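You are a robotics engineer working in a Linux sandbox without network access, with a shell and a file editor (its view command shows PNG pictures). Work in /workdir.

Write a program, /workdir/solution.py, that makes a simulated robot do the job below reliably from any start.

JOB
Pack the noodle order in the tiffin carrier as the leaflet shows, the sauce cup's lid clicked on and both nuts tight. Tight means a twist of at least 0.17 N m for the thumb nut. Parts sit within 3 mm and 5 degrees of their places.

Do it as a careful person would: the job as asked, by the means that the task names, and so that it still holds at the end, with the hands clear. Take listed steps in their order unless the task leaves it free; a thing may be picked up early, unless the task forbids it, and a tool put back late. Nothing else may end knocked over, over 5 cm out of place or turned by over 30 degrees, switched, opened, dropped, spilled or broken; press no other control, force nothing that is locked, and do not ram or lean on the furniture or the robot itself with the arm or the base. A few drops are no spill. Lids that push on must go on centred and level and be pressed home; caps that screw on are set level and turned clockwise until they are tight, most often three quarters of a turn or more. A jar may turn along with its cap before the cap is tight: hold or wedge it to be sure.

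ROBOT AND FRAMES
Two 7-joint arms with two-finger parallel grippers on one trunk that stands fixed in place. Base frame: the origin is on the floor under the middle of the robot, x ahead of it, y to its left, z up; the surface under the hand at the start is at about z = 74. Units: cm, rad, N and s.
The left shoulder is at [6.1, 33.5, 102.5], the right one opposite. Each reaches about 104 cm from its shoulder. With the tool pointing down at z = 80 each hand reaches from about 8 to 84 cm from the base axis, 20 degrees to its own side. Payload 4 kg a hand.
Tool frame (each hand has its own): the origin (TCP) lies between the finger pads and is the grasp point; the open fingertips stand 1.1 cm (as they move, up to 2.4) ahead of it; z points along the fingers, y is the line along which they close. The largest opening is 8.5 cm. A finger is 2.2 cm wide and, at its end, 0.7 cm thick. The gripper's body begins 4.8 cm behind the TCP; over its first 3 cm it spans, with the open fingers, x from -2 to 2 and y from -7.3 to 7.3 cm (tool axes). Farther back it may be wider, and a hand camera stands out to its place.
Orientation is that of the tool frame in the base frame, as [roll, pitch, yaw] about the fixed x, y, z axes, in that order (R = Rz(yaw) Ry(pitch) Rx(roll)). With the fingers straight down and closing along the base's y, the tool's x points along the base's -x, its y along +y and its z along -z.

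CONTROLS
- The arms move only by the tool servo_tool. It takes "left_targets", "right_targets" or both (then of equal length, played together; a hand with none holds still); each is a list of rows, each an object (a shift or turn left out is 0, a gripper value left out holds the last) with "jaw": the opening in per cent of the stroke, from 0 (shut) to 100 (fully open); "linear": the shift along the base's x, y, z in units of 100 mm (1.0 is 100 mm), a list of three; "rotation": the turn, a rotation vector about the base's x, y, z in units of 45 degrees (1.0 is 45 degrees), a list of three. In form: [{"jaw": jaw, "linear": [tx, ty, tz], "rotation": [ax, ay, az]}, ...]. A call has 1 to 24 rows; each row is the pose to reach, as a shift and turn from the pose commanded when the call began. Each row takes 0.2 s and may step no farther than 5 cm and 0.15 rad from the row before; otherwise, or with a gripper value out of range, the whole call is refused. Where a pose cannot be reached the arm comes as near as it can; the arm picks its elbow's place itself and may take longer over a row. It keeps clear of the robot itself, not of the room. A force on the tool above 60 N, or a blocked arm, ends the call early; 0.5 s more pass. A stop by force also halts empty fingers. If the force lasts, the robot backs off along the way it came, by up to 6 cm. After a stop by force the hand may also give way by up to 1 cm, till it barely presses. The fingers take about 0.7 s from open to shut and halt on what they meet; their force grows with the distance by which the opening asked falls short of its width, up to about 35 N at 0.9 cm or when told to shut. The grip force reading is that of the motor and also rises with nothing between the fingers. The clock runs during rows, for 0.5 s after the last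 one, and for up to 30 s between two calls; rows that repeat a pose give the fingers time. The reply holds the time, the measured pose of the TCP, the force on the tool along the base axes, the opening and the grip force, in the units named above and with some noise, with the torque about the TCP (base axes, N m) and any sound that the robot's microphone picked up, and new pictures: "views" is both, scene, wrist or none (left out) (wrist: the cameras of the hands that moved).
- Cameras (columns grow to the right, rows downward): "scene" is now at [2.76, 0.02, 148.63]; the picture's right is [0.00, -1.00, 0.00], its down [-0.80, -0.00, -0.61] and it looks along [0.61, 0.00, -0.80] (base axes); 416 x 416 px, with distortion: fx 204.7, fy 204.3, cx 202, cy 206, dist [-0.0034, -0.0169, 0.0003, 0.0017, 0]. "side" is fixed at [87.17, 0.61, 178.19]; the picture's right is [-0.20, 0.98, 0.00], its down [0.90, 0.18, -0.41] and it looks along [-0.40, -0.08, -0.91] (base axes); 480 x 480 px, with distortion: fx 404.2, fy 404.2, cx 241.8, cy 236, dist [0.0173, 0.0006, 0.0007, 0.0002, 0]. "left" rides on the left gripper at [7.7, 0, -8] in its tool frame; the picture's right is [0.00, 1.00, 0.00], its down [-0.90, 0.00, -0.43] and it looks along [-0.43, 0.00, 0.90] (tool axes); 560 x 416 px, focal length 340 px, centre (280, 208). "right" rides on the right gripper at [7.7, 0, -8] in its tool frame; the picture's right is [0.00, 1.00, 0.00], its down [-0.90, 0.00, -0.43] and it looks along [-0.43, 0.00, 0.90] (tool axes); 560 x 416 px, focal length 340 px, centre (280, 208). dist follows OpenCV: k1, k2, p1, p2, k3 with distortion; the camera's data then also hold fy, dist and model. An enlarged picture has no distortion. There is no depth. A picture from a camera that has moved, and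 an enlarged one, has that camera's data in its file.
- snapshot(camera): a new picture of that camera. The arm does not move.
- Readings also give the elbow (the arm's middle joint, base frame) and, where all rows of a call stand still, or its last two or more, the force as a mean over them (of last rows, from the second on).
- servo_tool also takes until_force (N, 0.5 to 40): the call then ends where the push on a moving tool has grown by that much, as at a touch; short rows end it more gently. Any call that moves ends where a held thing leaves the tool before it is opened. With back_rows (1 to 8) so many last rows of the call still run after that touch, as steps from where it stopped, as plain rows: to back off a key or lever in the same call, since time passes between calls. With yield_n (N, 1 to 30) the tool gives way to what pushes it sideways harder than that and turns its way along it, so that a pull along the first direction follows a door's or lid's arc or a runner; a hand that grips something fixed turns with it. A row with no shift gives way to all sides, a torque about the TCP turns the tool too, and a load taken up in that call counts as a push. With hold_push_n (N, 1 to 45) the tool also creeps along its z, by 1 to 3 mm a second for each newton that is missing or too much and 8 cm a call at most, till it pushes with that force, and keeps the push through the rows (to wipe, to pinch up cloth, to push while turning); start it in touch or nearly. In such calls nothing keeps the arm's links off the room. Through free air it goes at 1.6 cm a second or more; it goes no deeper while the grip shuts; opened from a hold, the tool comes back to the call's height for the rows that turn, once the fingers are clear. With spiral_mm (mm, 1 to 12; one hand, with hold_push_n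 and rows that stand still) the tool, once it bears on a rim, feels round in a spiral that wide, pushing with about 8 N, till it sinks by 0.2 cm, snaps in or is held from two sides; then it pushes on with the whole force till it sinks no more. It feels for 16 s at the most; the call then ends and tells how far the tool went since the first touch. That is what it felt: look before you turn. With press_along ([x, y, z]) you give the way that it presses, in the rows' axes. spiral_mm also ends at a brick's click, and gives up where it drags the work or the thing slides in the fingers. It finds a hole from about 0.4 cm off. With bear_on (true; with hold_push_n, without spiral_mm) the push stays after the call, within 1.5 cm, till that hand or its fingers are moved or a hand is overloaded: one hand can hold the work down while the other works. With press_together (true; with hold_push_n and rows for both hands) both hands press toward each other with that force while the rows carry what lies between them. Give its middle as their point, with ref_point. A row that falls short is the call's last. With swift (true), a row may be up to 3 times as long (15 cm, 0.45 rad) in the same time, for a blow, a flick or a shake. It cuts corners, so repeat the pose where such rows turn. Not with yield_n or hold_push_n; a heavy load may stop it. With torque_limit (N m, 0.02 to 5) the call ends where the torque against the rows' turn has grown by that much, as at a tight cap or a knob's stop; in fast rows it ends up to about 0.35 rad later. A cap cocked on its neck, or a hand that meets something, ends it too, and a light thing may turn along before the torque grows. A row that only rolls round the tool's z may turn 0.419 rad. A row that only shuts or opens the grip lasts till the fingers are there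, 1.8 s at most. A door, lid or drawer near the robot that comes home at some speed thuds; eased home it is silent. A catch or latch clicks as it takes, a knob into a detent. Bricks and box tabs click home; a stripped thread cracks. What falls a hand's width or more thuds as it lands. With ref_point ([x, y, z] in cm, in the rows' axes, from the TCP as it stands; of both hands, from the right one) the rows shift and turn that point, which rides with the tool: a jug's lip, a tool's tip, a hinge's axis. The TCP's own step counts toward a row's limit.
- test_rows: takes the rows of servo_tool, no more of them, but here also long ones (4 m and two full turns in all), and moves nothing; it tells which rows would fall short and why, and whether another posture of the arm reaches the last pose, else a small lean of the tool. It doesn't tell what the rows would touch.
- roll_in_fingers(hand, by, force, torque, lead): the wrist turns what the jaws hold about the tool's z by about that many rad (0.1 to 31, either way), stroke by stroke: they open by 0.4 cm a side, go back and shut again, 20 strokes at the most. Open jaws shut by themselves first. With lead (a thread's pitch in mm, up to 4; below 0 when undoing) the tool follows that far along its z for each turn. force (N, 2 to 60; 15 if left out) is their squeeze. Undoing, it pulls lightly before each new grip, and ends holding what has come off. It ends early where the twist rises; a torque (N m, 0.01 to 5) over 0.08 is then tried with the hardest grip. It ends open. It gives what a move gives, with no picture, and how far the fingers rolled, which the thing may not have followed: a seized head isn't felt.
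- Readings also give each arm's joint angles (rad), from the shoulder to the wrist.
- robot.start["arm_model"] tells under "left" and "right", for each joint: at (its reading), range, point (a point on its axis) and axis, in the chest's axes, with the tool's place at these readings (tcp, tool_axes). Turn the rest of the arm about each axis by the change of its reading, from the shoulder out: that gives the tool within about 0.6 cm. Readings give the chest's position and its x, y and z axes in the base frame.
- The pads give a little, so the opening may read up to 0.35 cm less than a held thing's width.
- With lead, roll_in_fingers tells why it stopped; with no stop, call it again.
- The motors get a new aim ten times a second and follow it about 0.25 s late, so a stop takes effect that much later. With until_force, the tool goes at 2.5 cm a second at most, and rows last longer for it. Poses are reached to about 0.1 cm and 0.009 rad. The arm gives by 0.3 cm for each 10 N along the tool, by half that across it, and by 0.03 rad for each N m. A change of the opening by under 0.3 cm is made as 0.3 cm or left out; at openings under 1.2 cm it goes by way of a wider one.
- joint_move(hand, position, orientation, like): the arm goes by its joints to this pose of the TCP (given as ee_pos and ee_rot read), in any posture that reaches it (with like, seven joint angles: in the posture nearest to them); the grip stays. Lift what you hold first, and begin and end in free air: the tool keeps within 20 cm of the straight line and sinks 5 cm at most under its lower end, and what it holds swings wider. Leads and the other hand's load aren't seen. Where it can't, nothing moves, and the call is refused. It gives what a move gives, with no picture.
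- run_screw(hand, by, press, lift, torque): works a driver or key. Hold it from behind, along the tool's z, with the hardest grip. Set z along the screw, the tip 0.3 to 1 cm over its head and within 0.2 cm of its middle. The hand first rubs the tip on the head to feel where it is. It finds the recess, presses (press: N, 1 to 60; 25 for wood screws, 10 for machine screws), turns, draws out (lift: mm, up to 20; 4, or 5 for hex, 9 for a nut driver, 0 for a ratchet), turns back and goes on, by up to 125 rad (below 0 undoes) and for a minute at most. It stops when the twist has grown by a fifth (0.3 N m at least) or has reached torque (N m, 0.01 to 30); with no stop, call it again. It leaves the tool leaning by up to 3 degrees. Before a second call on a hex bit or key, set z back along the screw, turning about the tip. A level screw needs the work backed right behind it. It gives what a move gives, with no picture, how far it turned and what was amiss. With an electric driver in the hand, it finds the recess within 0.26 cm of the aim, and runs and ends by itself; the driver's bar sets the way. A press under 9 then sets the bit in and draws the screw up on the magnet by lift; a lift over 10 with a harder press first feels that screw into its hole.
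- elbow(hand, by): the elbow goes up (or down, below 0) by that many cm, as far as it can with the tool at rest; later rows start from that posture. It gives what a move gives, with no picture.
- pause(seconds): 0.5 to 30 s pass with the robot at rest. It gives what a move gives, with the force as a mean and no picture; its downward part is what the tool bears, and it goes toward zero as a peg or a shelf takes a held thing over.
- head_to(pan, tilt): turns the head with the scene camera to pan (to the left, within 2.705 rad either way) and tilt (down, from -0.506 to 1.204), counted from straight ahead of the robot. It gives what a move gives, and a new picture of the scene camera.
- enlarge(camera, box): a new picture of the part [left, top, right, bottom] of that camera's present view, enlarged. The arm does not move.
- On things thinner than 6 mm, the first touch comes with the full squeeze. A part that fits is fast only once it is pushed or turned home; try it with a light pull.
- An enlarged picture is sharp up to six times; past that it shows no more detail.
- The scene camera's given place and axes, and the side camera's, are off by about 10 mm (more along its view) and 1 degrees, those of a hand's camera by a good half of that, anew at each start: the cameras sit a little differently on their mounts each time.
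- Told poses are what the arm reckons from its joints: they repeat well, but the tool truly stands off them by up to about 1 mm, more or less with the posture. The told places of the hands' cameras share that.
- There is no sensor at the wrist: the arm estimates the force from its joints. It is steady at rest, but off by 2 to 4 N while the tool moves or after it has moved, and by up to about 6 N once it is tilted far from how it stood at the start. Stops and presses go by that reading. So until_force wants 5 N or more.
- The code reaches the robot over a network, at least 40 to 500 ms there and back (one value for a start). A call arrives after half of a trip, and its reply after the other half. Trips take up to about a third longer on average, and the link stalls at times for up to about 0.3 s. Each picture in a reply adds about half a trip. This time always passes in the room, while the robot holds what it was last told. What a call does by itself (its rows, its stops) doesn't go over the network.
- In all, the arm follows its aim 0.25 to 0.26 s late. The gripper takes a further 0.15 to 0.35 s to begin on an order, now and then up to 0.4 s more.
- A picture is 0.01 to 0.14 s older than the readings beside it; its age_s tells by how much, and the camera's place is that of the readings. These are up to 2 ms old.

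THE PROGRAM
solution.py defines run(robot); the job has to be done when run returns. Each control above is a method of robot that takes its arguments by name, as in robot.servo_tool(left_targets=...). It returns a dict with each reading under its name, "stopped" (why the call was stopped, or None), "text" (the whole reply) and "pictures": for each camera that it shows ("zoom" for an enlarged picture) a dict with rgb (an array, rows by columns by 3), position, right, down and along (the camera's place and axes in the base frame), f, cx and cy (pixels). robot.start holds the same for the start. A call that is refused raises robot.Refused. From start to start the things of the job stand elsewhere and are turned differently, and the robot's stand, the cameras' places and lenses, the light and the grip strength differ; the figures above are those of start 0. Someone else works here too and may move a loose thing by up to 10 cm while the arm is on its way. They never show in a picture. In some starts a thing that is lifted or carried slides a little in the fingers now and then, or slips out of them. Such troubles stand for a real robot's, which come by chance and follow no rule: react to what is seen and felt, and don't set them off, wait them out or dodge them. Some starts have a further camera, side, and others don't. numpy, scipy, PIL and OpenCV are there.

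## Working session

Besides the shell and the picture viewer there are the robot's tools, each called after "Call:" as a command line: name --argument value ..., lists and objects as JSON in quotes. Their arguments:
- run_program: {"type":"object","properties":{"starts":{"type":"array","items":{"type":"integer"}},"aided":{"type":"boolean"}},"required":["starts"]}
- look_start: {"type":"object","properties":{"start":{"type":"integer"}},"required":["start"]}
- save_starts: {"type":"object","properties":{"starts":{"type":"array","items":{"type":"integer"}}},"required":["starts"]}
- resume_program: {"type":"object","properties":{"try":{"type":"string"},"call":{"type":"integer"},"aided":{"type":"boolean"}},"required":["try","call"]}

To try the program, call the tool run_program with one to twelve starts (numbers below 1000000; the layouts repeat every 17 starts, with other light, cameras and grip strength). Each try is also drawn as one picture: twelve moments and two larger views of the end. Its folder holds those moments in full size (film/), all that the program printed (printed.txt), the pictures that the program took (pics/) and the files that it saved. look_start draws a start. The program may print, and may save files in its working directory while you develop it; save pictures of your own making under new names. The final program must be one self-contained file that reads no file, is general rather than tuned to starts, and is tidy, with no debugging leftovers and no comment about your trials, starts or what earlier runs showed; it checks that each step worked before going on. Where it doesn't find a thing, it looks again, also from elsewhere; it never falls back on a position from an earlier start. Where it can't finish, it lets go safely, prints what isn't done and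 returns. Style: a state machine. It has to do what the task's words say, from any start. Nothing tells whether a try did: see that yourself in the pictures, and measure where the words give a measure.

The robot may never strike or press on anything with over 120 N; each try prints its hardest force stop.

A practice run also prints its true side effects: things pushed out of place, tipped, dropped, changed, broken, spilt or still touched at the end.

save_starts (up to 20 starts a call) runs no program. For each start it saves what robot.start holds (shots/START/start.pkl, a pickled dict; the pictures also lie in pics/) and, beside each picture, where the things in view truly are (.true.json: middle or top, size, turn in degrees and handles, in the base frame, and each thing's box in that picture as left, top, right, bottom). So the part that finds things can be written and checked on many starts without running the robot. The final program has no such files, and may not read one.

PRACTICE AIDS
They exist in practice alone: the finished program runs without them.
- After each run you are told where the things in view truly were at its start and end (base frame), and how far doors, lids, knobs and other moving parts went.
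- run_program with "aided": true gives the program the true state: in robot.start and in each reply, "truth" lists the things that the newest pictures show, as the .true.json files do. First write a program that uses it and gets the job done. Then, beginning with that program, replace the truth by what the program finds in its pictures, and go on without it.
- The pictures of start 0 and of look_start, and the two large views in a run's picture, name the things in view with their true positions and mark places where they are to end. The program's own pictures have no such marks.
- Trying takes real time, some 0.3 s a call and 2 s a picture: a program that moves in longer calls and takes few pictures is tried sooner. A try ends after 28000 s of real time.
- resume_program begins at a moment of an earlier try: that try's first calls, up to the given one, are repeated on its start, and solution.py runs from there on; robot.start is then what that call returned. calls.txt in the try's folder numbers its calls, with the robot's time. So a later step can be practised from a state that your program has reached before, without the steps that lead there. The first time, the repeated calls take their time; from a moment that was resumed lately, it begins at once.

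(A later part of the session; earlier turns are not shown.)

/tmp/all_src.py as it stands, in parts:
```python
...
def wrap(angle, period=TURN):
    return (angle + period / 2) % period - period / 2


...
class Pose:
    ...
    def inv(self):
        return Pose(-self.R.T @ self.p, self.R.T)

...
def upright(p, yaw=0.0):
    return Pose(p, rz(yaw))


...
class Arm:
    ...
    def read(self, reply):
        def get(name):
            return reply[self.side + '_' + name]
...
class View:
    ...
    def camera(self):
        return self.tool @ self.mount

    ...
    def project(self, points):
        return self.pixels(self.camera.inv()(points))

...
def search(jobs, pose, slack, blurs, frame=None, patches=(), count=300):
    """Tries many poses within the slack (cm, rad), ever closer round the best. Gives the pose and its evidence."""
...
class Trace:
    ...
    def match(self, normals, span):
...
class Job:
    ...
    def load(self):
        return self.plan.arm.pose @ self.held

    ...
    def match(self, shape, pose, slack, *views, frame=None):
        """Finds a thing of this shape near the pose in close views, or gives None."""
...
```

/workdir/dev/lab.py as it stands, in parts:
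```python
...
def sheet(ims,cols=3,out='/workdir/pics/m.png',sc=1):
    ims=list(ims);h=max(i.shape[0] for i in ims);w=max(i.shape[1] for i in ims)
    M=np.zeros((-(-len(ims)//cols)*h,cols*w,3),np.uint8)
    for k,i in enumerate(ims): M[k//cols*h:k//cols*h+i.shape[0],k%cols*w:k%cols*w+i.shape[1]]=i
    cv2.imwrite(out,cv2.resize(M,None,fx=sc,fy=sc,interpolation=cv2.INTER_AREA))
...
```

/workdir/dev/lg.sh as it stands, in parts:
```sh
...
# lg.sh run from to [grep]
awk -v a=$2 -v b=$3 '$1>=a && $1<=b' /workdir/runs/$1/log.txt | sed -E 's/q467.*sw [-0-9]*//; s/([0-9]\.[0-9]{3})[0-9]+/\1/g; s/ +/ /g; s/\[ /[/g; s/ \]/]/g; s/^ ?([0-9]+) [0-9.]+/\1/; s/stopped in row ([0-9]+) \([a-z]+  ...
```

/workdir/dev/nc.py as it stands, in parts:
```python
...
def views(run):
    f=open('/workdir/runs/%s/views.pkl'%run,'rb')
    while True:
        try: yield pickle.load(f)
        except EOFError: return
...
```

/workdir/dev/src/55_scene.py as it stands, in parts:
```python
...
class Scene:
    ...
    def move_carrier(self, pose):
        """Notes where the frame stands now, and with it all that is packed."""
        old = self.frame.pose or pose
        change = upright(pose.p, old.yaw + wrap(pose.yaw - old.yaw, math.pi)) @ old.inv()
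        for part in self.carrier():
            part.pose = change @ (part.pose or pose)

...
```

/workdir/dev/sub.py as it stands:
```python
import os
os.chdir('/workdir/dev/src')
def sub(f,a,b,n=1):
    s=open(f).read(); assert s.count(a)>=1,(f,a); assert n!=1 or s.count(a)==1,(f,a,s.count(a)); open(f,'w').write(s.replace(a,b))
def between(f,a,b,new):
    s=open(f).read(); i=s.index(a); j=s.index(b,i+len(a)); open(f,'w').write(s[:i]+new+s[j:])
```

```bash
cd /workdir/dev; cat > drops.py <<'EOF'
import glob,pickle,re,sys
N={'frame': 'tiffin frame', 'skewer': 'meatball skewer', 'sauce cup': 'chilli sauce cup', 'handle': 'carrying handle', 'first nut': 'thumb nut', 'second nut': 'thumb nut'}
for d in sorted(glob.glob('/workdir/runs/0[2-9]*_start*')):
    if sys.argv[1:] and not any(a in d for a in sys.argv[1:]): continue
    try: L=open(d+'/log.txt',errors='ignore').read().split('\n')
    except: continue
    ev=[];part=''
    for l in L:
        m=re.search(r'== (\w+) (.*?) ?(wall \d+)?$',l)
        if m: state,part=m.group(1),m.group(2)
        m=re.match(r'\s*(\d+)\s+(\S+) [lr] servo \[(.*?)\]',l)
        if m and ('left the tool' in l or 'thud' in l) and (state!='TAKE' ) and 'row 4 ' not in l[-200:]*('op 0.0' not in l): ev.append((int(m.group(1)),state,part,m.group(3),'thud' in l))
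    if not ev: continue
    T=[]
    with open(d+'/views.pkl','rb') as f:
        while True:
            try: v=pickle.load(f); T.append((v['call'],v.get('truth')))
            except EOFError: break
    for call,state,part,p,thud in ev:
        n=N.get(part,part)
        bef=[t for c,tt in T if c<call and tt for t in tt if t['name']==n]
        aft=[[t for t in tt if t['name']==n] for c,tt in T if c>call and tt]
        aft=[a for a in aft if a]
        f=lambda t:'%s y%s t%s'%(t['centre'],t['yaw'],t['tilt'])
        print(d[14:],call,state,part,'['+p+']','thud'*thud,'| from',bef and bef[-1]['centre'],'->',[f(t) for t in aft[0]] if aft else None)
EOF
./py drops.py | cut -c1-240
```

```text
Traceback (most recent call last):
  File "/workdir/dev/drops.py", line 12, in <module>
    if m and ('left the tool' in l or 'thud' in l) and (state!='TAKE' ) and 'row 4 ' not in l[-200:]*('op 0.0' not in l): ev.append((int(m.group(1)),state,part,m.group(3),'thud' in l))
                                                        ^^^^^
NameError: name 'state' is not defined
```

```bash
cd /workdir/dev; sed -i "s/ev=\[\];part=''/ev=[];part=state=''/" drops.py; ./py drops.py | cut -c1-220
```

```text
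020_start1 6   [ 61.39 -12.18  95.83]  | from [] -> None
028_start0 256 SET_IN tiffin lid [ 46.72 -26.64  92.72]  | from [46.7, -26.6, 75.2] -> ['[46.4, -26.8, 75.2] y178.0 t0']
028_start5 267 THREAD handle [ 58.89  23.26 101.34] thud | from [56.8, 39.8, 77.5] -> ['[50.4, 11.5, 75.4] y177.0 t99']
028_start9 118 CORRECT skewer [59.78  1.6  79.35]  | from [60.0, 1.6, 76.8] -> ['[59.8, 1.5, 76.8] y106.0 t0']
030_start34 471 TIGHTEN second nut [58.92 -3.38 94.8 ]  | from [59.3, -4.4, 92.9] -> ['[56.7, 7.8, 92.9] y-71.0 t0', '[60.4, -5.2, 92.8] y-43.0 t0']
030_start38 174 THREAD red tin [55.39  6.98 99.14] thud | from [64.9, 18.9, 76.6] -> ['[62.8, 13.7, 76.6] y-102.0 t0']
030_start40 303 SET_ON second nut [ 57.7  -11.21  97.37] thud | from [62.4, 3.4, 93.3] -> ['[59.1, -14.1, 74.7] y48.0 t0', '[62.4, 3.4, 93.3] y101.0 t0']
031_start36 292 SET_IN tiffin lid [ 58.6  -27.51  92.75]  | from [58.5, -27.5, 75.2] -> ['[58.5, -27.8, 75.2] y-8.0 t0']
031_start39 81 THREAD green tin [58.15 20.65 99.16] thud | from [53.0, 21.5, 76.6] -> ['[53.2, 21.0, 76.6] y97.0 t0']
031_start39 211 SET_IN sauce cup [ 56.71 -20.61  97.77] thud | from [49.3, -38.1, 75.4] -> ['[85.8, -27.3, 75.4] y-40.0 t0']
031_start43 143 SET_IN noodle nest [ 49.69 -16.78  97.59] thud | from [41.3, -31.7, 75.4] -> ['[47.8, -30.2, 75.4] y170.0 t0']
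031_start43 223 SET_DOWN cup lid [ 66.44 -19.48  87.93] thud | from [81.4, -30.0, 74.5] -> ['[65.3, -21.2, 74.5] y152.0 t0']
036_start61 104 SET_IN skewer [61.79 -5.32 97.8 ] thud | from [44.4, 4.3, 76.1] -> ['[44.7, 4.6, 76.1] y45.0 t0']
036_start61 377 SET_ON second nut [ 65.27 -18.65  97.38] thud | from [61.7, 1.7, 93.3] -> ['[67.2, -21.8, 74.7] y-153.0 t0', '[61.7, 1.7, 93.3] y-131.0 t0']
036_start62 58 SET_DOWN frame [54.62 -6.13 99.27]  | from [59.6, -2.5, 83.6] -> ['[55.6, -4.4, 83.6] y25.0 t0']
036_start66 287 SET_ON first nut [ 65.5  -14.58 104.34] thud | from [79.0, -27.1, 74.7] -> ['[67.6, -19.5, 74.7] y157.0 t0', '[79.0, -27.1, 74.7] y166.0 t0']
037_start70 59 SET_DOWN frame [66.53 -7.07 99.75]  | from [73.5, -10.9, 83.6] -> ['[71.3, -9.9, 83.6] y-19.0 t0']
037_start70 291 SET_IN sauce cup [ 64.23 -16.47  97.86] thud | from [60.1, -48.8, 75.4] -> ['[63.7, -24.8, 76.0] y4.0 t19']
037_start80 279 THREAD handle [82.84 26.35 95.77]  | from [83.0, 26.2, 77.5] -> ['[86.3, 31.4, 75.1] y176.0 t96']
```

```bash
cd /workdir; cat > /tmp/e.py <<'EOF'
from sub import *
sub('55_scene.py', """        change = upright(pose.p, old.yaw + wrap(pose.yaw - old.yaw, math.pi)) @ old.inv()
""", """        change = upright(pose.p, old.yaw + wrap(pose.yaw - old.yaw, math.pi)) @ upright(old.p, old.yaw).inv()
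""")
EOF
cd dev/src; ../py /tmp/e.py; cd /workdir; cat dev/lg.sh; awk '$1>=98 && $1<=150' runs/037_start75/log.txt | sed 's/lean.*F \[/F [/; s/q467.*sw [-0-9]*//; s/; the commanded pose.*//' | cut -c1-170 | grep -v candidate
```

```text
#!/bin/bash
# lg.sh run from to [grep]
awk -v a=$2 -v b=$3 '$1>=a && $1<=b' /workdir/runs/$1/log.txt | sed -E 's/q467.*sw [-0-9]*//; s/([0-9]\.[0-9]{3})[0-9]+/\1/g; s/ +/ /g; s/\[ /[/g; s/ \]/]/g; s/^ ?([0-9]+) [0-9.]+/\1/; s/stopped in row ([0-9]+) \([a-z]+ hand\):/S\1/; s/the torque grew by the amount asked.*/TQ/; s/ wall [0-9]+//; s/ servo//' | grep -v '== CHOOSE\|== PLAN' | grep -E "${4:-.}" | if [ -z "$L" ]; then sed -E 's/ lean \[[^]]*\]//; s/ Tz [-0-9.]+//'; else cat; fi | cut -c1-${W:-190}
  98  192.5 r servo [ 49.91 -20.25 101.65] yaw 163.1 F [ 0.6 -1.2  0.6] Tz -0.03 op 8.5 0.0  
  99  195.8 r servo [58.14 -1.52 97.88] yaw -108.4 F [ 0.4 -0.7 -0.9] Tz -0.14 op 8.5 0.1  
 100  195.8    match 0.80 <58.16 -1.67 74.00 yaw -89.7 tilt 0.0> moved [-0.05 -0.03  0.  ] [ 0.   -0.    0.48]
 100  195.8    TRUTH tiffin frame [58.2, -1.6, 83.6] 90.0 0 [74.0, 93.3]
 101  195.8    match 0.84 <58.17 -1.57 74.79 yaw 90.3 tilt 0.2> moved [0.  0.1 0. ] [-0.   -0.    0.04]
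 101  195.8    TRUTH green tin [58.2, -1.6, 77.4] -90.0 0 [74.8, 80.0]
 101  195.8 == TAKE skewer wall 254
 102  199.9 r servo [40.35 -0.24 80.17] yaw -173.1 F [ 1.4 -0.2  0.3] Tz -0.04 op 4.84 0.0  
 103  199.9    match 0.98 <40.17 -0.23 74.73 yaw -154.7 tilt 3.1> moved [-0.13 -0.03  0.05] [-0.89  1.86 -0.04]
 103  199.9    TRUTH meatball skewer [40.3, -0.2, 76.1] 24.0 0 [74.8, 77.4]
 104  201.2 r servo [40.52 -0.13 80.23] yaw -173.2 F [ 0.7 -1.5  0.7] Tz -0.08 op 4.84 0.1  
 105  203.0 r servo [40.25 -0.16 78.05] yaw -173.1 F [ 0.  -1.4  1.9] Tz -0.02 op 4.84 0.0  
 106  205.6 r servo [40.25 -0.16 78.07] yaw -173.0 F [ 0.   -1.43  1.96] Tz -0.01 op 2.85 0.0  
 107  207.5 r servo [40.25 -0.16 78.08] yaw -173.0 F [-0.03 -1.46  2.08] Tz -0.01 op 3.08 1.7  stopped in row 4 (right hand): the held thing left the tool
 108  209.5 r servo [40.27 -0.17 78.13] yaw -173.2 F [-0.09 -1.53  2.15] Tz -0.01 op 2.61 17.4  
 109  210.4 r servo [40.25 -0.17 80.1 ] yaw -173.2 F [ 0.2 -0.7  0.6] Tz 0.00 op 2.89 1.4  stopped in row 3 (right hand): the held thing left the tool
 109  210.4 SETBACK a part slipped out of the right hand
 109  210.4 == RECOVER skewer wall 273
 110  211.6 l pause [ 40.    42.03 105.97] yaw 89.6 F [0.03 1.41 0.21] Tz -0.06 op 8.46 0.1  
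 111  212.7 r pause [40.25 -0.17 80.08] yaw -173.2 F [ 0.12 -0.86  0.62] Tz 0.00 op 2.54 0.1  
 112  214.6 r servo [40.25 -0.17 80.08] yaw -173.2 F [ 0.08 -0.86  0.64] Tz 0.00 op 3.51 0.1  
 113  218.6 r servo [ 40.   -41.99 106.05] yaw -173.1 F [0.9 0.8 0.5] Tz 0.02 op 3.51 0.0  
 113  218.6 == CHOOSE skewer wall 281
 113  218.6 == FIND skewer wall 281
 114  221.8 r servo [46.61 -0.19 97.01] yaw -179.9 F [ 0.8 -1.5 -0.5] Tz -0.05 op 8.5 0.1  
 116  225.2 r servo [41.92  6.03 97.08] yaw -105.3 F [-1.6 -0.1  1.3] Tz -0.09 op 8.5 0.1  
 117  225.2 == CHOOSE skewer wall 291
 117  225.2 == PLAN skewer wall 291
 117  225.2    plan right packs <40.16 -0.43 74.65 yaw -154.9 tilt 0.7> -> <58.17 -1.57 76.05 yaw 90.3 tilt 0.0> lean 0 4.85
 117  225.2 == SIGHT skewer wall 291
 118  230.6 r servo [58.15 -1.6  97.98] yaw 108.9 F [-0.6  0.  -0.7] Tz -0.17 op 8.5 0.0  
 119  230.6    match 0.82 <58.15 -1.67 74.00 yaw -90.5 tilt 0.0> moved [-0.02  0.   -0.  ] [-0.    0.   -0.77]
 119  230.6    TRUTH tiffin frame [58.2, -1.6, 83.6] 90.0 0 [74.0, 93.3]
 120  230.6    match 0.86 <58.13 -1.65 74.79 yaw 89.8 tilt 0.2> moved [-0.03 -0.08 -0.  ] [-0.   -0.    0.28]
 120  230.6    TRUTH green tin [58.2, -1.6, 77.4] -90.0 0 [74.8, 80.0]
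 120  230.6 == TAKE skewer wall 299
 121  236.1 r servo [40.17 -0.42 80.13] yaw -136.9 F [ 0.7 -0.6  2.1] Tz 0.00 op 4.84 0.1  
 122  236.1    match 0.98 <40.24 -0.29 74.78 yaw -156.0 tilt 1.1> moved [0.08 0.14 0.13] [-0.2   0.39 -1.17]
 122  236.1    TRUTH meatball skewer [40.3, -0.3, 76.1] 24.0 0 [74.8, 77.4]
 123  237.5 r servo [40.35 -0.15 80.31] yaw -137.4 F [-0.1 -0.7  1.3] Tz -0.07 op 4.84 0.1  
 124  239.2 r servo [40.35 -0.33 78.04] yaw -137.4 F [-1.   0.7 -2.5] Tz 0.02 op 4.84 0.2  
 125  241.6 r servo [40.35 -0.33 78.06] yaw -137.4 F [-1.03  0.63 -2.46] Tz 0.03 op 2.85 0.0  
 126  244.0 r servo [40.35 -0.32 78.08] yaw -137.4 F [-1.    0.65 -2.35] Tz 0.03 op 2.69 2.2  stopped in row 4 (right hand): the held thing left the tool
 127  246.1 r servo [40.35 -0.33 78.14] yaw -137.4 F [-0.99  0.69 -2.31] Tz 0.03 op 2.61 6.0  
 128  247.1 r servo [40.35 -0.31 80.1 ] yaw -137.4 F [0.  0.6 0.1] Tz -0.13 op 3.31 1.1  stopped in row 3 (right hand): the held thing left the tool
 128  247.1 SETBACK a part slipped out of the right hand
 128  247.1 == RECOVER skewer wall 319
 129  248.3 l pause [ 40.    42.03 105.97] yaw 89.6 F [ 0.09  0.77 -0.67] Tz -0.04 op 8.46 0.1  
 130  249.4 r pause [40.36 -0.31 80.09] yaw -137.4 F [0.08 0.65 0.07] Tz -0.12 op 2.54 0.1  
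 131  251.3 r servo [40.35 -0.31 80.09] yaw -137.4 F [0.08 0.63 0.05] Tz -0.12 op 3.51 0.0  
 132  255.5 r servo [ 40.03 -41.99 106.05] yaw -137.6 F [ 0.1 -0.1  1.3] Tz -0.02 op 3.51 0.0  
 132  255.5 == CHOOSE skewer wall 327
 132  255.5 == FIND skewer wall 327
 133  258.9 r servo [44.9   4.27 97.03] yaw -134.8 F [ 2.   0.  -1.3] Tz -0.01 op 8.5 0.1  
 135  262.2 r servo [37.14  5.27 97.06] yaw -60.1 F [-0.8  0.9  0.4] Tz -0.06 op 8.5 0.1  
 136  262.2 == CHOOSE skewer wall 338
 136  262.2 == PLAN skewer wall 338
 136  262.2    plan left packs <40.40 -0.36 74.76 yaw -155.3 tilt 1.2> -> <58.13 -1.65 76.05 yaw -90.5 tilt 0.0> lean 0 4.85
 136  262.2 == SIGHT skewer wall 338
 137  266.2 r servo [ 39.9  -42.01 106.04] yaw -60.1 F [ 0.  -2.4 -0.3] Tz -0.09 op 8.5 0.1  
 138  271.5 l servo [58.1  -1.69 97.93] yaw -108.9 F [ 0.2  0.9 -0.7] Tz 0.06 op 8.46 0.0  
 139  271.5    match 0.81 <58.21 -1.69 74.00 yaw -89.8 tilt 0.0> moved [ 0.07 -0.02  0.  ] [ 0.   -0.    0.71]
 139  271.5    TRUTH tiffin frame [58.2, -1.6, 83.6] 90.0 0 [74.0, 93.3]
 140  271.5    match 0.86 <58.24 -1.67 74.79 yaw 90.2 tilt 0.2> moved [0.04 0.01 0.  ] [ 0.    0.   -0.33]
 140  271.5    TRUTH green tin [58.2, -1.6, 77.4] -90.0 0 [74.8, 80.0]
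 140  271.5 == TAKE skewer wall 350
 141  275.6 l servo [40.32 -0.37 80.25] yaw -173.7 F [-0.4  0.5  0.2] Tz -0.01 op 4.88 0.0  
 142  275.6    match 0.98 <40.32 -0.30 74.77 yaw -155.7 tilt 1.9> moved [-0.08  0.07  0.01] [-1.28  2.81 -0.47]
 142  275.6    TRUTH meatball skewer [40.4, -0.3, 76.1] 24.0 0 [74.8, 77.4]
 143  276.9 l servo [40.49 -0.22 80.28] yaw -173.7 F [-0.5  1.2 -0.8] Tz 0.00 op 4.88 0.1  
 144  278.6 l servo [40.4  -0.28 78.08] yaw -173.7 F [1.1 1.3 0.9] Tz 0.05 op 4.88 0.1  
 145  281.1 l servo [40.41 -0.28 78.09] yaw -173.7 F [0.76 1.09 0.58] Tz 0.00 op 2.89 0.0  
 146  282.5 l servo [40.41 -0.28 78.09] yaw -173.7 F [0.75 1.03 0.64] Tz 0.01 op 2.65 2.8  
 147  283.8 l servo [40.44 -0.27 80.13] yaw -173.7 F [ 1.4  0.4 -2.1] Tz -0.17 op 2.65 2.3  
 147  283.8 == SET_IN skewer wall 366
 148  287.4 l servo [58.2  -1.64 97.81] yaw -108.5 F [ 0.5  1.8 -0.6] Tz 0.03 op 2.65 2.7  
 149  287.4    match 0.80 <58.18 -1.66 94.40 yaw -90.3 tilt 0.6> moved [-0.01 -0.05 -0.09] [ 0.43 -0.14 -0.15]
 149  287.4    TRUTH meatball skewer [58.2, -1.6, 95.9] 89.0 2 [94.4, 97.3]
 150  287.4    guard 0.85 [-0.    0.09  0.  ] 197
 150  287.4    aim <58.24 -1.67 76.05 yaw -89.8 tilt 0.0> askew 0.008 gap 0.13
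```

```bash
cd /workdir/dev; cat > cl.py <<'EOF'
import glob,re,sys
for d in sorted(glob.glob('/workdir/runs/*_start*')):
    if not any(a in d for a in sys.argv[2:]): continue
    try: L=open(d+'/log.txt',errors='ignore').read().split('\n')
    except: continue
    cur=None
    for l in L:
        m=re.search(r'== (\w+) (.*?) ?(wall \d+)?$',l)
        if m:
            if m.group(1) in('TAKE','CORRECT') and sys.argv[1] in m.group(2):
                if cur: print(' '.join(cur))
                cur=[d[14:].replace('start',''),m.group(1)[0]];n=0
            elif cur and m.group(1) in ('SET_IN','SET_DOWN'): cur.append('>')
            elif cur: print(' '.join(cur)); cur=None
        m=re.match(r'\s*(\d+)\s+(\S+) ([lr]) servo \[(.*?)\].* op (\S+) (\S+)',l)
        if m and cur:
            n+=1
            if n==3: cur.append(m.group(3)+' z%s'%m.group(4).split()[2])
            if n>4: cur.append('%s/%s%s'%(m.group(5),m.group(6),'!'*('left the tool' in l)))
EOF
./py cl.py skewer 036_ 037_ | cut -c1-150; ./py cl.py nest 036_ 037_ | cut -c1-150
```

```text
036_55 T l z79.78 2.84/0.2 2.63/2.8! 2.63/1.9 2.63/1.4 > 2.63/2.2 2.63/1.9 2.63/2.3 2.63/2.0 3.49/0.0 3.49/0.0
036_55 C l z79.38 2.52/0.2 2.74/0.1 2.45/0.0 2.74/0.2 2.38/0.2 2.63/0.1 2.3/1.9 2.3/1.8 2.3/2.0 3.53/0.0 3.53/0.0
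036_57 T l z77.89 2.71/2.0! 3.24/1.0! 2.81/0.0 2.59/5.7 2.59/4.8 > 2.59/5.0 2.59/5.1 2.59/5.3 3.55/0.1 3.55/0.0
036_58 T r z78. 2.62/2.3 2.62/2.4 > 2.62/2.0 2.62/2.1 2.62/2.0 3.49/0.1 3.49/0.0
036_61 T r z77.95 2.63/1.9 2.63/2.5 > 2.52/0.1
036_61 T r z78.08 2.63/2.4 2.63/2.8 > 2.63/1.7 2.63/2.1 2.63/1.5 2.63/2.8 3.53/0.1 3.53/0.1
036_65 T r z78.1 2.62/2.5 2.62/2.4 > 2.62/2.2 2.62/2.6 2.62/2.9 3.49/0.0 3.49/0.0
036_66 T l z78.11 2.63/3.5 2.63/3.3 > 2.63/2.9 2.63/3.5 2.63/2.8 3.47/0.0 3.47/0.0
036_67 T l z77.47 2.96/1.6! 2.63/2.8 2.63/3.7 > 2.63/3.0 2.63/3.2 2.63/2.5 3.48/0.0 3.48/0.0
036_67 C l z79.37 2.52/0.1 2.81/0.0 2.48/1.5 2.48/1.5 2.48/2.1 3.55/0.1 3.55/0.0
037_69 T r z77.33 2.65/3.3 2.65/3.0 > 2.65/3.4 2.65/3.5 2.65/2.9 3.47/0.0 3.47/0.1
037_70 T r z77.36 2.64/3.3 2.64/3.6 > 2.64/3.6 2.64/3.2 2.64/3.4 3.48/0.1 3.48/0.0
037_71 T l z78.11 2.64/3.0 2.64/3.2 > 2.64/3.8 2.64/2.8 2.64/3.2 3.46/0.0 3.46/0.0
037_73 T r z78.02 3.28/1.1! 2.59/1.8 2.59/1.4 > 2.59/2.1 2.59/2.0 2.59/2.0 3.53/0.0 3.53/0.0
037_75 T r z78.05 3.08/1.7! 2.61/17.4 2.89/1.4!
037_75 T r z78.04 2.69/2.2! 2.61/6.0 3.31/1.1!
037_75 T l z78.08 2.65/2.8 2.65/2.3 > 2.65/2.7 2.65/2.8 2.65/2.3 3.47/0.0 3.47/0.2
037_77 T l z77.91 2.64/1.8 2.64/2.0 > 2.64/1.4 2.64/1.8 2.64/1.4 3.53/0.0 3.53/0.0
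037_79 T r z78.11 2.64/1.9 2.64/2.7 > 2.64/1.5 2.64/2.0 2.64/2.1 3.53/0.0 3.53/0.0
037_80 T r z78.03 3.24/1.9! 2.64/3.0 2.64/2.7 > 2.64/2.9 2.64/2.6 2.64/3.0 3.48/0.1 3.48/0.1
037_80 C r z79.36 2.56/0.1 2.76/0.0 2.44/0.0 2.64/0.0 2.44/1.2 2.6/0.1 2.41/4.0 2.41/4.5 2.41/4.4 3.52/0.1 3.52/0.1
037_81 T r z77.99 2.64/2.3 2.64/2.9 > 2.64/2.2 2.64/2.5 2.64/2.5 3.48/0.1 3.48/0.0
037_81 C r z79.34 2.52/0.0 2.8/0.1 2.4/0.2 2.72/0.1 2.4/1.8 2.4/1.4 2.4/2.0 3.44/0.0 3.44/0.1
037_85 T l z77.98 2.64/2.4 2.64/2.3 > 2.64/2.3 2.64/2.0 2.64/2.1 3.52/0.1 3.52/0.1
036_55 T r z77.79 5.11/5.0 5.11/5.0 > 5.11/4.7 5.11/4.3 5.11/4.8 6.08/0.1 6.08/0.0
036_57 T r z77.73 5.16/3.6 5.16/3.5 > 5.16/3.2 5.16/2.9 5.16/4.3 6.12/0.0 6.12/0.1
036_58 T r z77.66 5.12/2.4 5.12/2.6 > 5.12/2.3 5.12/2.8 5.12/2.8 6.11/0.0 6.11/0.1
036_61 T r z77.79 5.12/3.8 5.12/4.3 > 5.12/3.7 5.12/4.0 5.12/3.9 6.08/0.0 6.08/0.1
036_65 T l z79.22 5.44/0.0 5.15/3.1 5.15/2.7 > 5.15/3.0 5.18/3.9 6.14/0.1 6.14/0.1
036_65 T r z76.98 5.15/3.1 5.15/2.4 > 5.15/2.6 5.15/3.2 5.18/2.8 6.14/0.1 6.14/0.1
036_66 T r z77.78 5.15/3.7 5.15/3.5 > 5.15/3.5 5.15/3.0 5.15/3.7 6.13/0.1 6.13/0.0
036_67 T l z77.78 5.11/1.6 5.11/2.4 > 5.11/2.7 5.11/2.8 5.11/2.4!
036_67 T
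036_67 T l z77.74 5.11/3.1 5.11/2.5 > 5.11/3.3 5.11/3.3 5.11/3.0 6.07/0.1 6.07/0.1
037_69 T r z77.45 5.2/6.0 5.2/5.6 > 5.2/6.0 5.24/4.2 5.24/3.7 5.24/4.1 6.16/0.1 6.16/0.1
037_69 C r z83.28 5.15/2.9 5.15/3.0 5.15/2.3 6.12/0.1 6.12/0.0
037_70 T r z77.89 5.12/2.3 5.12/2.3 > 5.12/2.8 5.12/2.7 5.12/2.5 6.08/0.1 6.08/0.2
037_71 T r z77.37 5.15/3.2 5.12/3.1 > 5.12/2.7 5.12/2.7 5.12/3.1 6.11/0.1 6.11/0.0
037_71 C r z83.45 5.12/3.1 5.12/3.5 5.12/3.8 6.07/0.0 6.07/0.2
037_73 T r z77.75 5.17/3.0 5.17/2.9 > 5.17/3.0 5.17/3.2 5.17/3.0 6.12/0.0 6.12/0.1
037_75 T r z77.8 5.11/2.9 5.11/2.2 > 5.11/2.2 5.11/2.0 5.11/2.7 6.12/0.1 6.12/0.0
037_77 T r z77.1 5.16/0.1! 5.11/1.7 5.11/1.0 > 5.11/0.9 5.11/1.3 5.11/0.8 6.12/0.1 6.12/0.1
037_79 T r z77.5 5.15/2.9 5.15/2.5 > 5.15/2.3 5.15/3.0 5.12/1.2!
037_79 T r z77.5 5.24/3.3 5.21/3.6 > 5.21/2.9 5.21/2.7 5.21/2.4 5.21/2.8 6.11/0.1 6.11/0.1
037_79 C r z83.35 5.12/1.3 5.27/0.1 5.08/2.5 5.08/2.5 5.08/2.4 6.08/0.1 6.08/0.1
037_80 T r z77.06 5.16/3.2 5.16/2.9 > 5.16/3.4 5.16/2.7 5.16/2.7 6.12/0.1 6.12/0.1
037_81 T r z77.45 5.2/5.0 5.2/5.7 > 5.2/5.2 5.2/4.8 5.24/6.0 6.16/0.1 6.16/0.0
037_81 C r z83.4 5.16/3.1 5.16/3.1 5.16/3.4 6.12/0.1 6.12/0.1
037_85 T r z77.52 5.19/2.7 5.19/2.7 > 5.19/2.2 5.19/2.7 5.17/3.0 6.16/0.1 6.16/0.0
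```

```bash
cd /workdir/dev; sed -n 30,60p lab.py; cat src/25_outline.py src/15_hull.py; ./lg.sh 037_start80 270 400 "==|SETBACK|match|cand" | head -50
```

```text
        for p,pol in zip(t.pixels,t.polarity):
            cv2.circle(im,tuple((((p+.5)*sc-.5)*16).astype(int)),14,{0:(255,0,255),1:(0,255,0),-1:(255,255,0)}[int(pol)],-1,cv2.LINE_AA,4)
    cv2.putText(im,'%s %s'%(getattr(view,'call',''),getattr(view,'tag','')),(3,14),0,.45,(0,255,255),1)
    return im
def sheet(ims,cols=3,out='/workdir/pics/m.png',sc=1):
    ims=list(ims);h=max(i.shape[0] for i in ims);w=max(i.shape[1] for i in ims)
    M=np.zeros((-(-len(ims)//cols)*h,cols*w,3),np.uint8)
    for k,i in enumerate(ims): M[k//cols*h:k//cols*h+i.shape[0],k%cols*w:k%cols*w+i.shape[1]]=i
    cv2.imwrite(out,cv2.resize(M,None,fx=sc,fy=sc,interpolation=cv2.INTER_AREA))
def view_from(d):
    v=View(dict(rgb=cv2.imdecode(d['png'],1),f=d['f'],cx=d['c'][0]+.5,cy=d['c'][1]+.5),Pose(*d['tool']),Pose(*d['mount']))
    v.opening=d['opening']; v.cover(finger_hull(v.opening),v.tool)
    v.call,v.tag,v.side,v.truth,v.run=d['call'],d['tag'],d['side'],d['truth'],d.get('run'); return v
def true_of(v,name):
    t=[t for t in v.truth or [] if t['name']==name]
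    return t[0] if t else None


# ---------------------------------------------------------------- outlines
#
# An outline is a function of the eye's place, in the thing's axes. It gives an array with one row
# for each sample of an edge: its point, its tangent and its polarity (1: brighter on the outer
# side, -1: darker there, 0: either).

def ring(centre, radius, count, polarity=0):
    angle = (np.arange(count) + 0.5) * TURN / count
    cos, sin, zero = np.cos(angle), np.sin(angle), np.zeros(count)
    return np.c_[np.array(centre) + radius * np.c_[cos, sin, zero], -sin, cos, zero, zero + polarity]


def line(a, b, count, polarity=0):
    a, b = vec(*a), vec(*b)
    share = (np.arange(count)[:, None] + 0.5) / count
    return np.c_[a + share * (b - a), np.tile(unit(b - a), (count, 1)), np.full(count, polarity)]


def shifted(edges, *shift):
    return edges + np.r_[shift, 0, 0, 0, 0]


def flank(edges, radius, eye):
    """One side of a tube round these edges."""
    return np.c_[edges[:, :3] + radius * unit(np.cross(edges[:, :3] - eye, edges[:, 3:6])), edges[:, 3:]]


def lathe(profile, count, eye, polarity=0):
    """The silhouette of a round convex body; its profile lists radii and heights from the bottom up."""
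    profile, edges = np.array(profile), ring((0, 0, 0), 1, count, polarity)
    widening, rise = np.diff(profile, axis=0).T
    shown = ((edges[:, :2] @ eye[:2])[:, None] - profile[:-1, 0]) * rise > (eye[2] - profile[:-1, 1]) * widening
    radius, height = profile[np.c_[shown, np.ones(count)].argmax(1)].T
    return np.c_[edges[:, :2] * radius[:, None], height, edges[:, 3:]]


def bun(radius, height):
    """The profile of a flattened ball that is fuller above than below."""
    levels = -np.cos(np.linspace(0.2, 2.94, 24))
    return [(radius * (1 - abs(z) ** power) ** (1 / power), height * (1 + z) / 2)
            for z, power in zip(levels, np.where(levels > 0, 2.9, 2.3))]


def tab(side, inner, outer, half_width, top, thickness, count, eye):
    """The three free edges of a flat tab on the x axis, with the lower edges that show."""
    corners = [(side * x, side * y, top) for x, y in
               ((inner, -half_width), (outer, -half_width), (outer, half_width), (inner, half_width))]
    edges = np.vstack([line(a, b, count) for a, b in zip(corners, corners[1:])])
    facing = (unit(eye - edges[:, :3]) * np.cross(edges[:, 3:6], UP)).sum(1) > 0.15
    return np.vstack([edges, shifted(edges[facing], 0, 0, -thickness)])


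def behind_drum(points, eye, radius, top):
    """Which points an upright drum at the origin hides from an eye above it."""
    ray = eye - points
    rise = np.clip((top - points[:, 2]) / np.maximum(ray[:, 2], 1e-6), 0, 1)
    nearest = -(points[:, :2] * ray[:, :2]).sum(1) / np.maximum((ray[:, :2] ** 2).sum(1), 1e-9)
    passing = points[:, :2] + np.clip(nearest, 0, rise)[:, None] * ray[:, :2]
    return (points[:, 2] < top) & (np.linalg.norm(passing, axis=1) < radius)


def behind_rod(points, eye, a, b, radius):
    """Which points a thick rod from a to b hides."""
    beads = np.linspace(a, b, 9) - eye
    sight = points - eye
    apart = np.linalg.norm(np.cross(beads, unit(sight)[:, None]), axis=2)
    return (apart < radius).any(1)


# ---------------------------------------------------------------- solids
#
# A hull is an array with one row for each block: its middle, its half sizes and the radius
# by which its upright edges are rounded.

SIDES = (1, -1)
STROKE = 8.52


def block(low, high, rounding=0.0):
    low, high = np.minimum(low, high), np.maximum(low, high)
    return np.r_[(low + high) / 2, (high - low) / 2, rounding]


def puck(radius, low, high, x=0.0):
    return block((x - radius, -radius, low), (x + radius, radius, high), radius)


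def skin_of(hull, spacing=1.3):
    """Points on the faces of these blocks."""
    points = []
    for row in hull:
        half = row[3:6]
        grid = np.array(list(itertools.product(*(np.linspace(-h, h, math.ceil(2 * h / spacing) + 1) for h in half))))
        grid = grid[(abs(grid) == half).any(1)]
        if row[6]:
            grid[:, :2] *= (abs(grid[:, :2]).max(1) / np.maximum(np.linalg.norm(grid[:, :2], axis=1), 1e-6))[:, None]
        points.append(grid + row[:3])
    return np.vstack(points)


def gap(hull, pose, points):
    """The least distance, up to 4 cm, from the points to the hull at this pose."""
    local = pose.inv()(points)
    low, high = (hull[:, :3] - hull[:, 3:6]).min(0) - 4, (hull[:, :3] + hull[:, 3:6]).max(0) + 4
    local = local[((local > low) & (local < high)).all(1)]
    if not len(local):
        return 4.0
    beyond = abs(local[:, None] - hull[:, :3]) - hull[:, 3:6]
    corner = beyond[..., :2] + hull[:, 6:]
    across = np.linalg.norm(np.maximum(corner, 0), axis=-1) + np.minimum(corner.max(-1), 0) - hull[:, 6]
    outside = np.hypot(np.maximum(across, 0), np.maximum(beyond[..., 2], 0))
    return min(4.0, float((outside + np.minimum(np.maximum(across, beyond[..., 2]), 0)).min()))


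def lowest(hull, pose):
    """The height of the hull's lowest corner."""
    return float((pose(hull[:, :3])[:, 2] - hull[:, 3:6] @ abs(pose.R[2])).min())


def tips_ahead(opening):
    """How far the fingertips stand ahead of the TCP."""
    return float(np.interp(opening, [0, 1.7, 4.3, 6.5, STROKE], [2.44, 2.44, 2.22, 1.78, 1.1]))


def finger_hull(opening):
    """The fingers and their knuckles, in tool axes."""
    half, tip = opening / 2, tips_ahead(opening)
    hull = []
    for s in SIDES:
        for depth, inner, outer, back, front in (
                (1.1, half, half + 0.7, tip - 0.7, tip), (1.1, half, half + 1.35, tip - 4.2, tip - 0.7),
                (1.45, half, half + 2.9, tip - 5.0, tip - 4.15), (1.45, half, min(half + 4.2, 7.4), -5, tip - 4.8),
                (1.45, half, 7.4, -10, -4.8)):
            hull.append(block((-depth, s * inner, back), (depth, s * outer, front)))
    return np.array(hull)


def gripper_hull(opening):
    """The fingers with the gripper's body, its cameras and the wrist, in tool axes."""
    inner = opening / 2 + 2
    return np.vstack([finger_hull(opening), block((-2, -inner, -10), (2, inner, -4)), puck(3.9, -22, -9.8),
                      puck(4.8, -36, -22), block((-5.4, -1.6, -12.2), (-3.0, 1.6, -8.1)),
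                      block((6.2, -1.25, -11.6), (9.8, 1.25, -8.0)), block((3.5, -0.6, -12.6), (7.0, 0.6, -10)),
                      block((0, -4.5, -17.2), (7.9, 4.5, -14.1))])
270 match 0.86 <62.54 -6.40 74.00 yaw -91.2 tilt 0.0> moved [-0.01 0.03 0.] [-0. -0. -0.58]
272 == TAKE handle
274 match 0.97 <83.04 26.27 74.00 yaw -173.4 tilt 0.0> moved [-0.07 0.08 0.] [0. 0. -0.08]
278 == THREAD handle
279 SETBACK a part slipped out of the left hand
279 == RECOVER handle
283 == FIND handle
288 candidate handle <83.09 35.52 74.00 yaw 0.5 tilt 0.0> 0.17 
288 candidate handle <82.75 30.03 74.00 yaw 9.0 tilt 0.0> 0.13 
288 candidate handle <75.79 39.27 74.00 yaw 133.5 tilt 0.0> 0.08 
290 candidate handle <83.01 35.56 74.00 yaw 0.5 tilt 0.0> 0.13 
290 candidate handle <82.74 30.09 74.00 yaw 10.3 tilt 0.0> 0.10 
290 candidate handle <85.91 32.79 74.00 yaw 16.9 tilt 0.0> 0.05 
290 == SURVEY handle
308 candidate frame <62.47 -6.44 74.00 yaw 88.8 tilt 0.0> 0.54 
308 candidate frame <57.72 -57.38 74.00 yaw 135.0 tilt 0.0> 0.24 
308 candidate frame <38.72 -57.46 74.00 yaw 46.5 tilt 0.0> 0.19 
308 candidate frame <32.11 -1.68 74.00 yaw 16.9 tilt 0.0> 0.18 
308 candidate frame <73.42 -56.82 74.00 yaw 59.3 tilt 0.0> 0.17 
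308 candidate leaflet <89.70 -7.62 74.00 yaw 4.3 tilt 0.0> 0.56 
308 candidate leaflet <91.14 -31.64 74.00 yaw -2.5 tilt 0.0> 0.17 clash
308 candidate leaflet <87.33 11.14 74.00 yaw 11.9 tilt 0.0> 0.13 clash
308 candidate leaflet <108.67 17.19 74.00 yaw -25.0 tilt 0.0> 0.09 clash
308 candidate handle <48.03 -60.14 74.00 yaw 88.1 tilt 0.0> 0.25 
308 candidate handle <82.49 35.24 74.00 yaw 0.0 tilt 0.0> 0.24 
308 candidate handle <40.32 -55.98 74.00 yaw 83.0 tilt 0.0> 0.24 
308 candidate handle <64.30 -60.10 74.00 yaw 90.7 tilt 0.0> 0.24 
308 candidate handle <44.18 -60.09 74.00 yaw 78.1 tilt 0.0> 0.17 
308 candidate first nut <85.45 -39.04 74.00 yaw -0.0 tilt 0.0> 0.74 
308 candidate first nut <83.12 -48.22 74.00 yaw 0.0 tilt 0.0> 0.61 
308 candidate first nut <38.35 -50.22 74.00 yaw 0.0 tilt 0.0> 0.37 
308 candidate first nut <32.82 28.05 74.00 yaw -0.0 tilt 0.0> 0.30 
308 candidate first nut <32.56 -33.84 74.00 yaw -0.0 tilt 0.0> 0.27 
308 candidate first nut <32.86 25.49 74.00 yaw -0.0 tilt 0.0> 0.22 
308 candidate board <48.59 -8.22 74.00 yaw 86.1 tilt 0.0> 0.88 
308 candidate board <95.10 50.84 74.00 yaw 115.3 tilt 0.0> 0.28 
308 candidate board <88.45 41.29 74.00 yaw 173.0 tilt 0.0> 0.24 
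308 candidate board <82.21 47.85 74.00 yaw 96.3 tilt 0.0> 0.23 
308 candidate board <91.11 -24.74 74.00 yaw 2.5 tilt 0.0> 0.19 
329 candidate frame <62.51 -6.40 74.00 yaw 89.2 tilt 0.0> 0.55 
329 candidate frame <57.96 -57.44 74.00 yaw 133.8 tilt 0.0> 0.17 
329 candidate frame <78.63 48.83 74.00 yaw 64.0 tilt 0.0> 0.15 
329 candidate frame <83.63 -12.85 74.00 yaw 133.4 tilt 0.0> 0.13 
329 candidate frame <72.64 9.83 74.00 yaw 53.7 tilt 0.0> 0.12 
329 candidate leaflet <89.51 -7.66 74.00 yaw 3.7 tilt 0.0> 0.58 
329 candidate leaflet <89.41 9.46 74.00 yaw 2.5 tilt 0.0> 0.24 clash
329 candidate leaflet <89.31 -32.91 74.00 yaw -7.5 tilt 0.0> 0.15 clash
329 candidate leaflet <108.53 -25.50 74.00 yaw 24.7 tilt 0.0> 0.09 clash
329 candidate leaflet <108.74 17.20 74.00 yaw -23.9 tilt 0.0> 0.09 clash
329 candidate handle <47.97 -60.12 74.00 yaw 87.6 tilt 0.0> 0.28 
```

```bash
cd /workdir/dev; cat > /tmp/q.py <<'EOF'
from lab import *
ims=[]
def crop(v,c,r=11):
    px=v.project(np.array([c]))[0]; d=v.camera.inv()(np.array(c))[2]; h=int(r*v.f/d)
    if d<5 or not(0<px[0]<v.rgb.shape[1] and 0<px[1]<v.rgb.shape[0]): return None
    im=cv2.getRectSubPix(v.rgb[...,::-1].copy(),(2*h,2*h),tuple(map(float,px)))
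    im=cv2.resize(im,(400,400),interpolation=cv2.INTER_CUBIC); cv2.putText(im,'%d %s'%(v.call,v.tag),(3,14),0,.45,(0,255,255),1); return im
V=load('037_start80')
for v in V:
    if v.call==274: ims.append(crop(v,(83,26.2,77.5)))
    if 283<v.call<291 : ims.append(crop(v,(86.3,31.4,75.1)))
V=load('028_start5')
for v in V:
    if 268<v.call<280: ims.append(crop(v,(50.4,11.5,75.4)))
V=load('037_start70')
for v in V:
    if 293<v.call<312 and not v.tag.startswith('SIGHT'): ims.append(crop(v,(63.7,-24.8,76),6))
ims=[i for i in ims if i is not None]; print(len(ims))
sheet(ims[:12],4,sc=.85)
EOF
./py /tmp/q.py; ./lg.sh 037_start70 289 330 "==|SETBACK|match|cand|TRUTH chil|plan" | head -30
```

```text
13
290 == SET_IN sauce cup
291 SETBACK a part slipped out of the right hand
291 == RECOVER sauce cup
295 == FIND sauce cup
299 candidate sauce cup <63.89 -25.01 74.00 yaw 0.0 tilt 0.0> 0.62 clash
301 candidate sauce cup <64.36 -25.00 74.00 yaw 0.0 tilt 0.0> 0.52 clash
301 == SURVEY sauce cup
321 candidate frame <65.41 -7.11 74.00 yaw 107.4 tilt 0.0> 0.57 
321 candidate frame <60.68 -57.18 74.00 yaw 53.9 tilt 0.0> 0.21 
321 candidate frame <80.91 -8.03 74.00 yaw 127.5 tilt 0.0> 0.18 
321 candidate frame <79.20 5.77 74.00 yaw 117.1 tilt 0.0> 0.18 
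321 candidate frame <32.82 -1.81 74.00 yaw 33.8 tilt 0.0> 0.17 
321 candidate tiffin lid <58.18 -28.04 74.00 yaw 0.0 tilt 0.0> 0.74 
321 candidate leaflet <98.26 -4.67 74.00 yaw -2.1 tilt 0.0> 0.50 
321 candidate leaflet <98.83 12.83 74.00 yaw -1.6 tilt 0.0> 0.23 clash
321 candidate handle <64.95 35.64 74.00 yaw 45.0 tilt 0.0> 0.62 
321 candidate handle <45.14 -55.98 74.00 yaw 82.4 tilt 0.0> 0.23 
321 candidate handle <38.95 -53.38 74.00 yaw 165.2 tilt 0.0> 0.21 
321 candidate handle <69.03 -60.14 74.00 yaw 83.1 tilt 0.0> 0.20 
321 candidate handle <52.26 -54.01 74.00 yaw 161.4 tilt 0.0> 0.17 
321 candidate sauce cup <71.72 -42.18 74.00 yaw -0.0 tilt 0.0> 0.58 
321 candidate sauce cup <64.45 -24.58 74.00 yaw 0.0 tilt 0.0> 0.51 clash
321 candidate sauce cup <34.56 -55.91 74.00 yaw -0.0 tilt 0.0> 0.18 
321 candidate sauce cup <37.13 -55.85 74.00 yaw -0.0 tilt 0.0> 0.17 
321 candidate sauce cup <43.35 -55.79 74.00 yaw -0.0 tilt 0.0> 0.16 
321 candidate cup lid <72.45 -42.57 74.00 yaw 0.0 tilt 0.0> 0.86 clash
321 candidate cup lid <44.15 -56.41 74.00 yaw -0.0 tilt 0.0> 0.33 
321 candidate cup lid <38.72 -56.57 74.00 yaw -0.0 tilt 0.0> 0.29 
321 candidate cup lid <49.85 -56.60 74.00 yaw 0.0 tilt 0.0> 0.27 
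321 candidate first nut <57.03 -37.70 74.00 yaw 0.0 tilt 0.0> 0.80 
```

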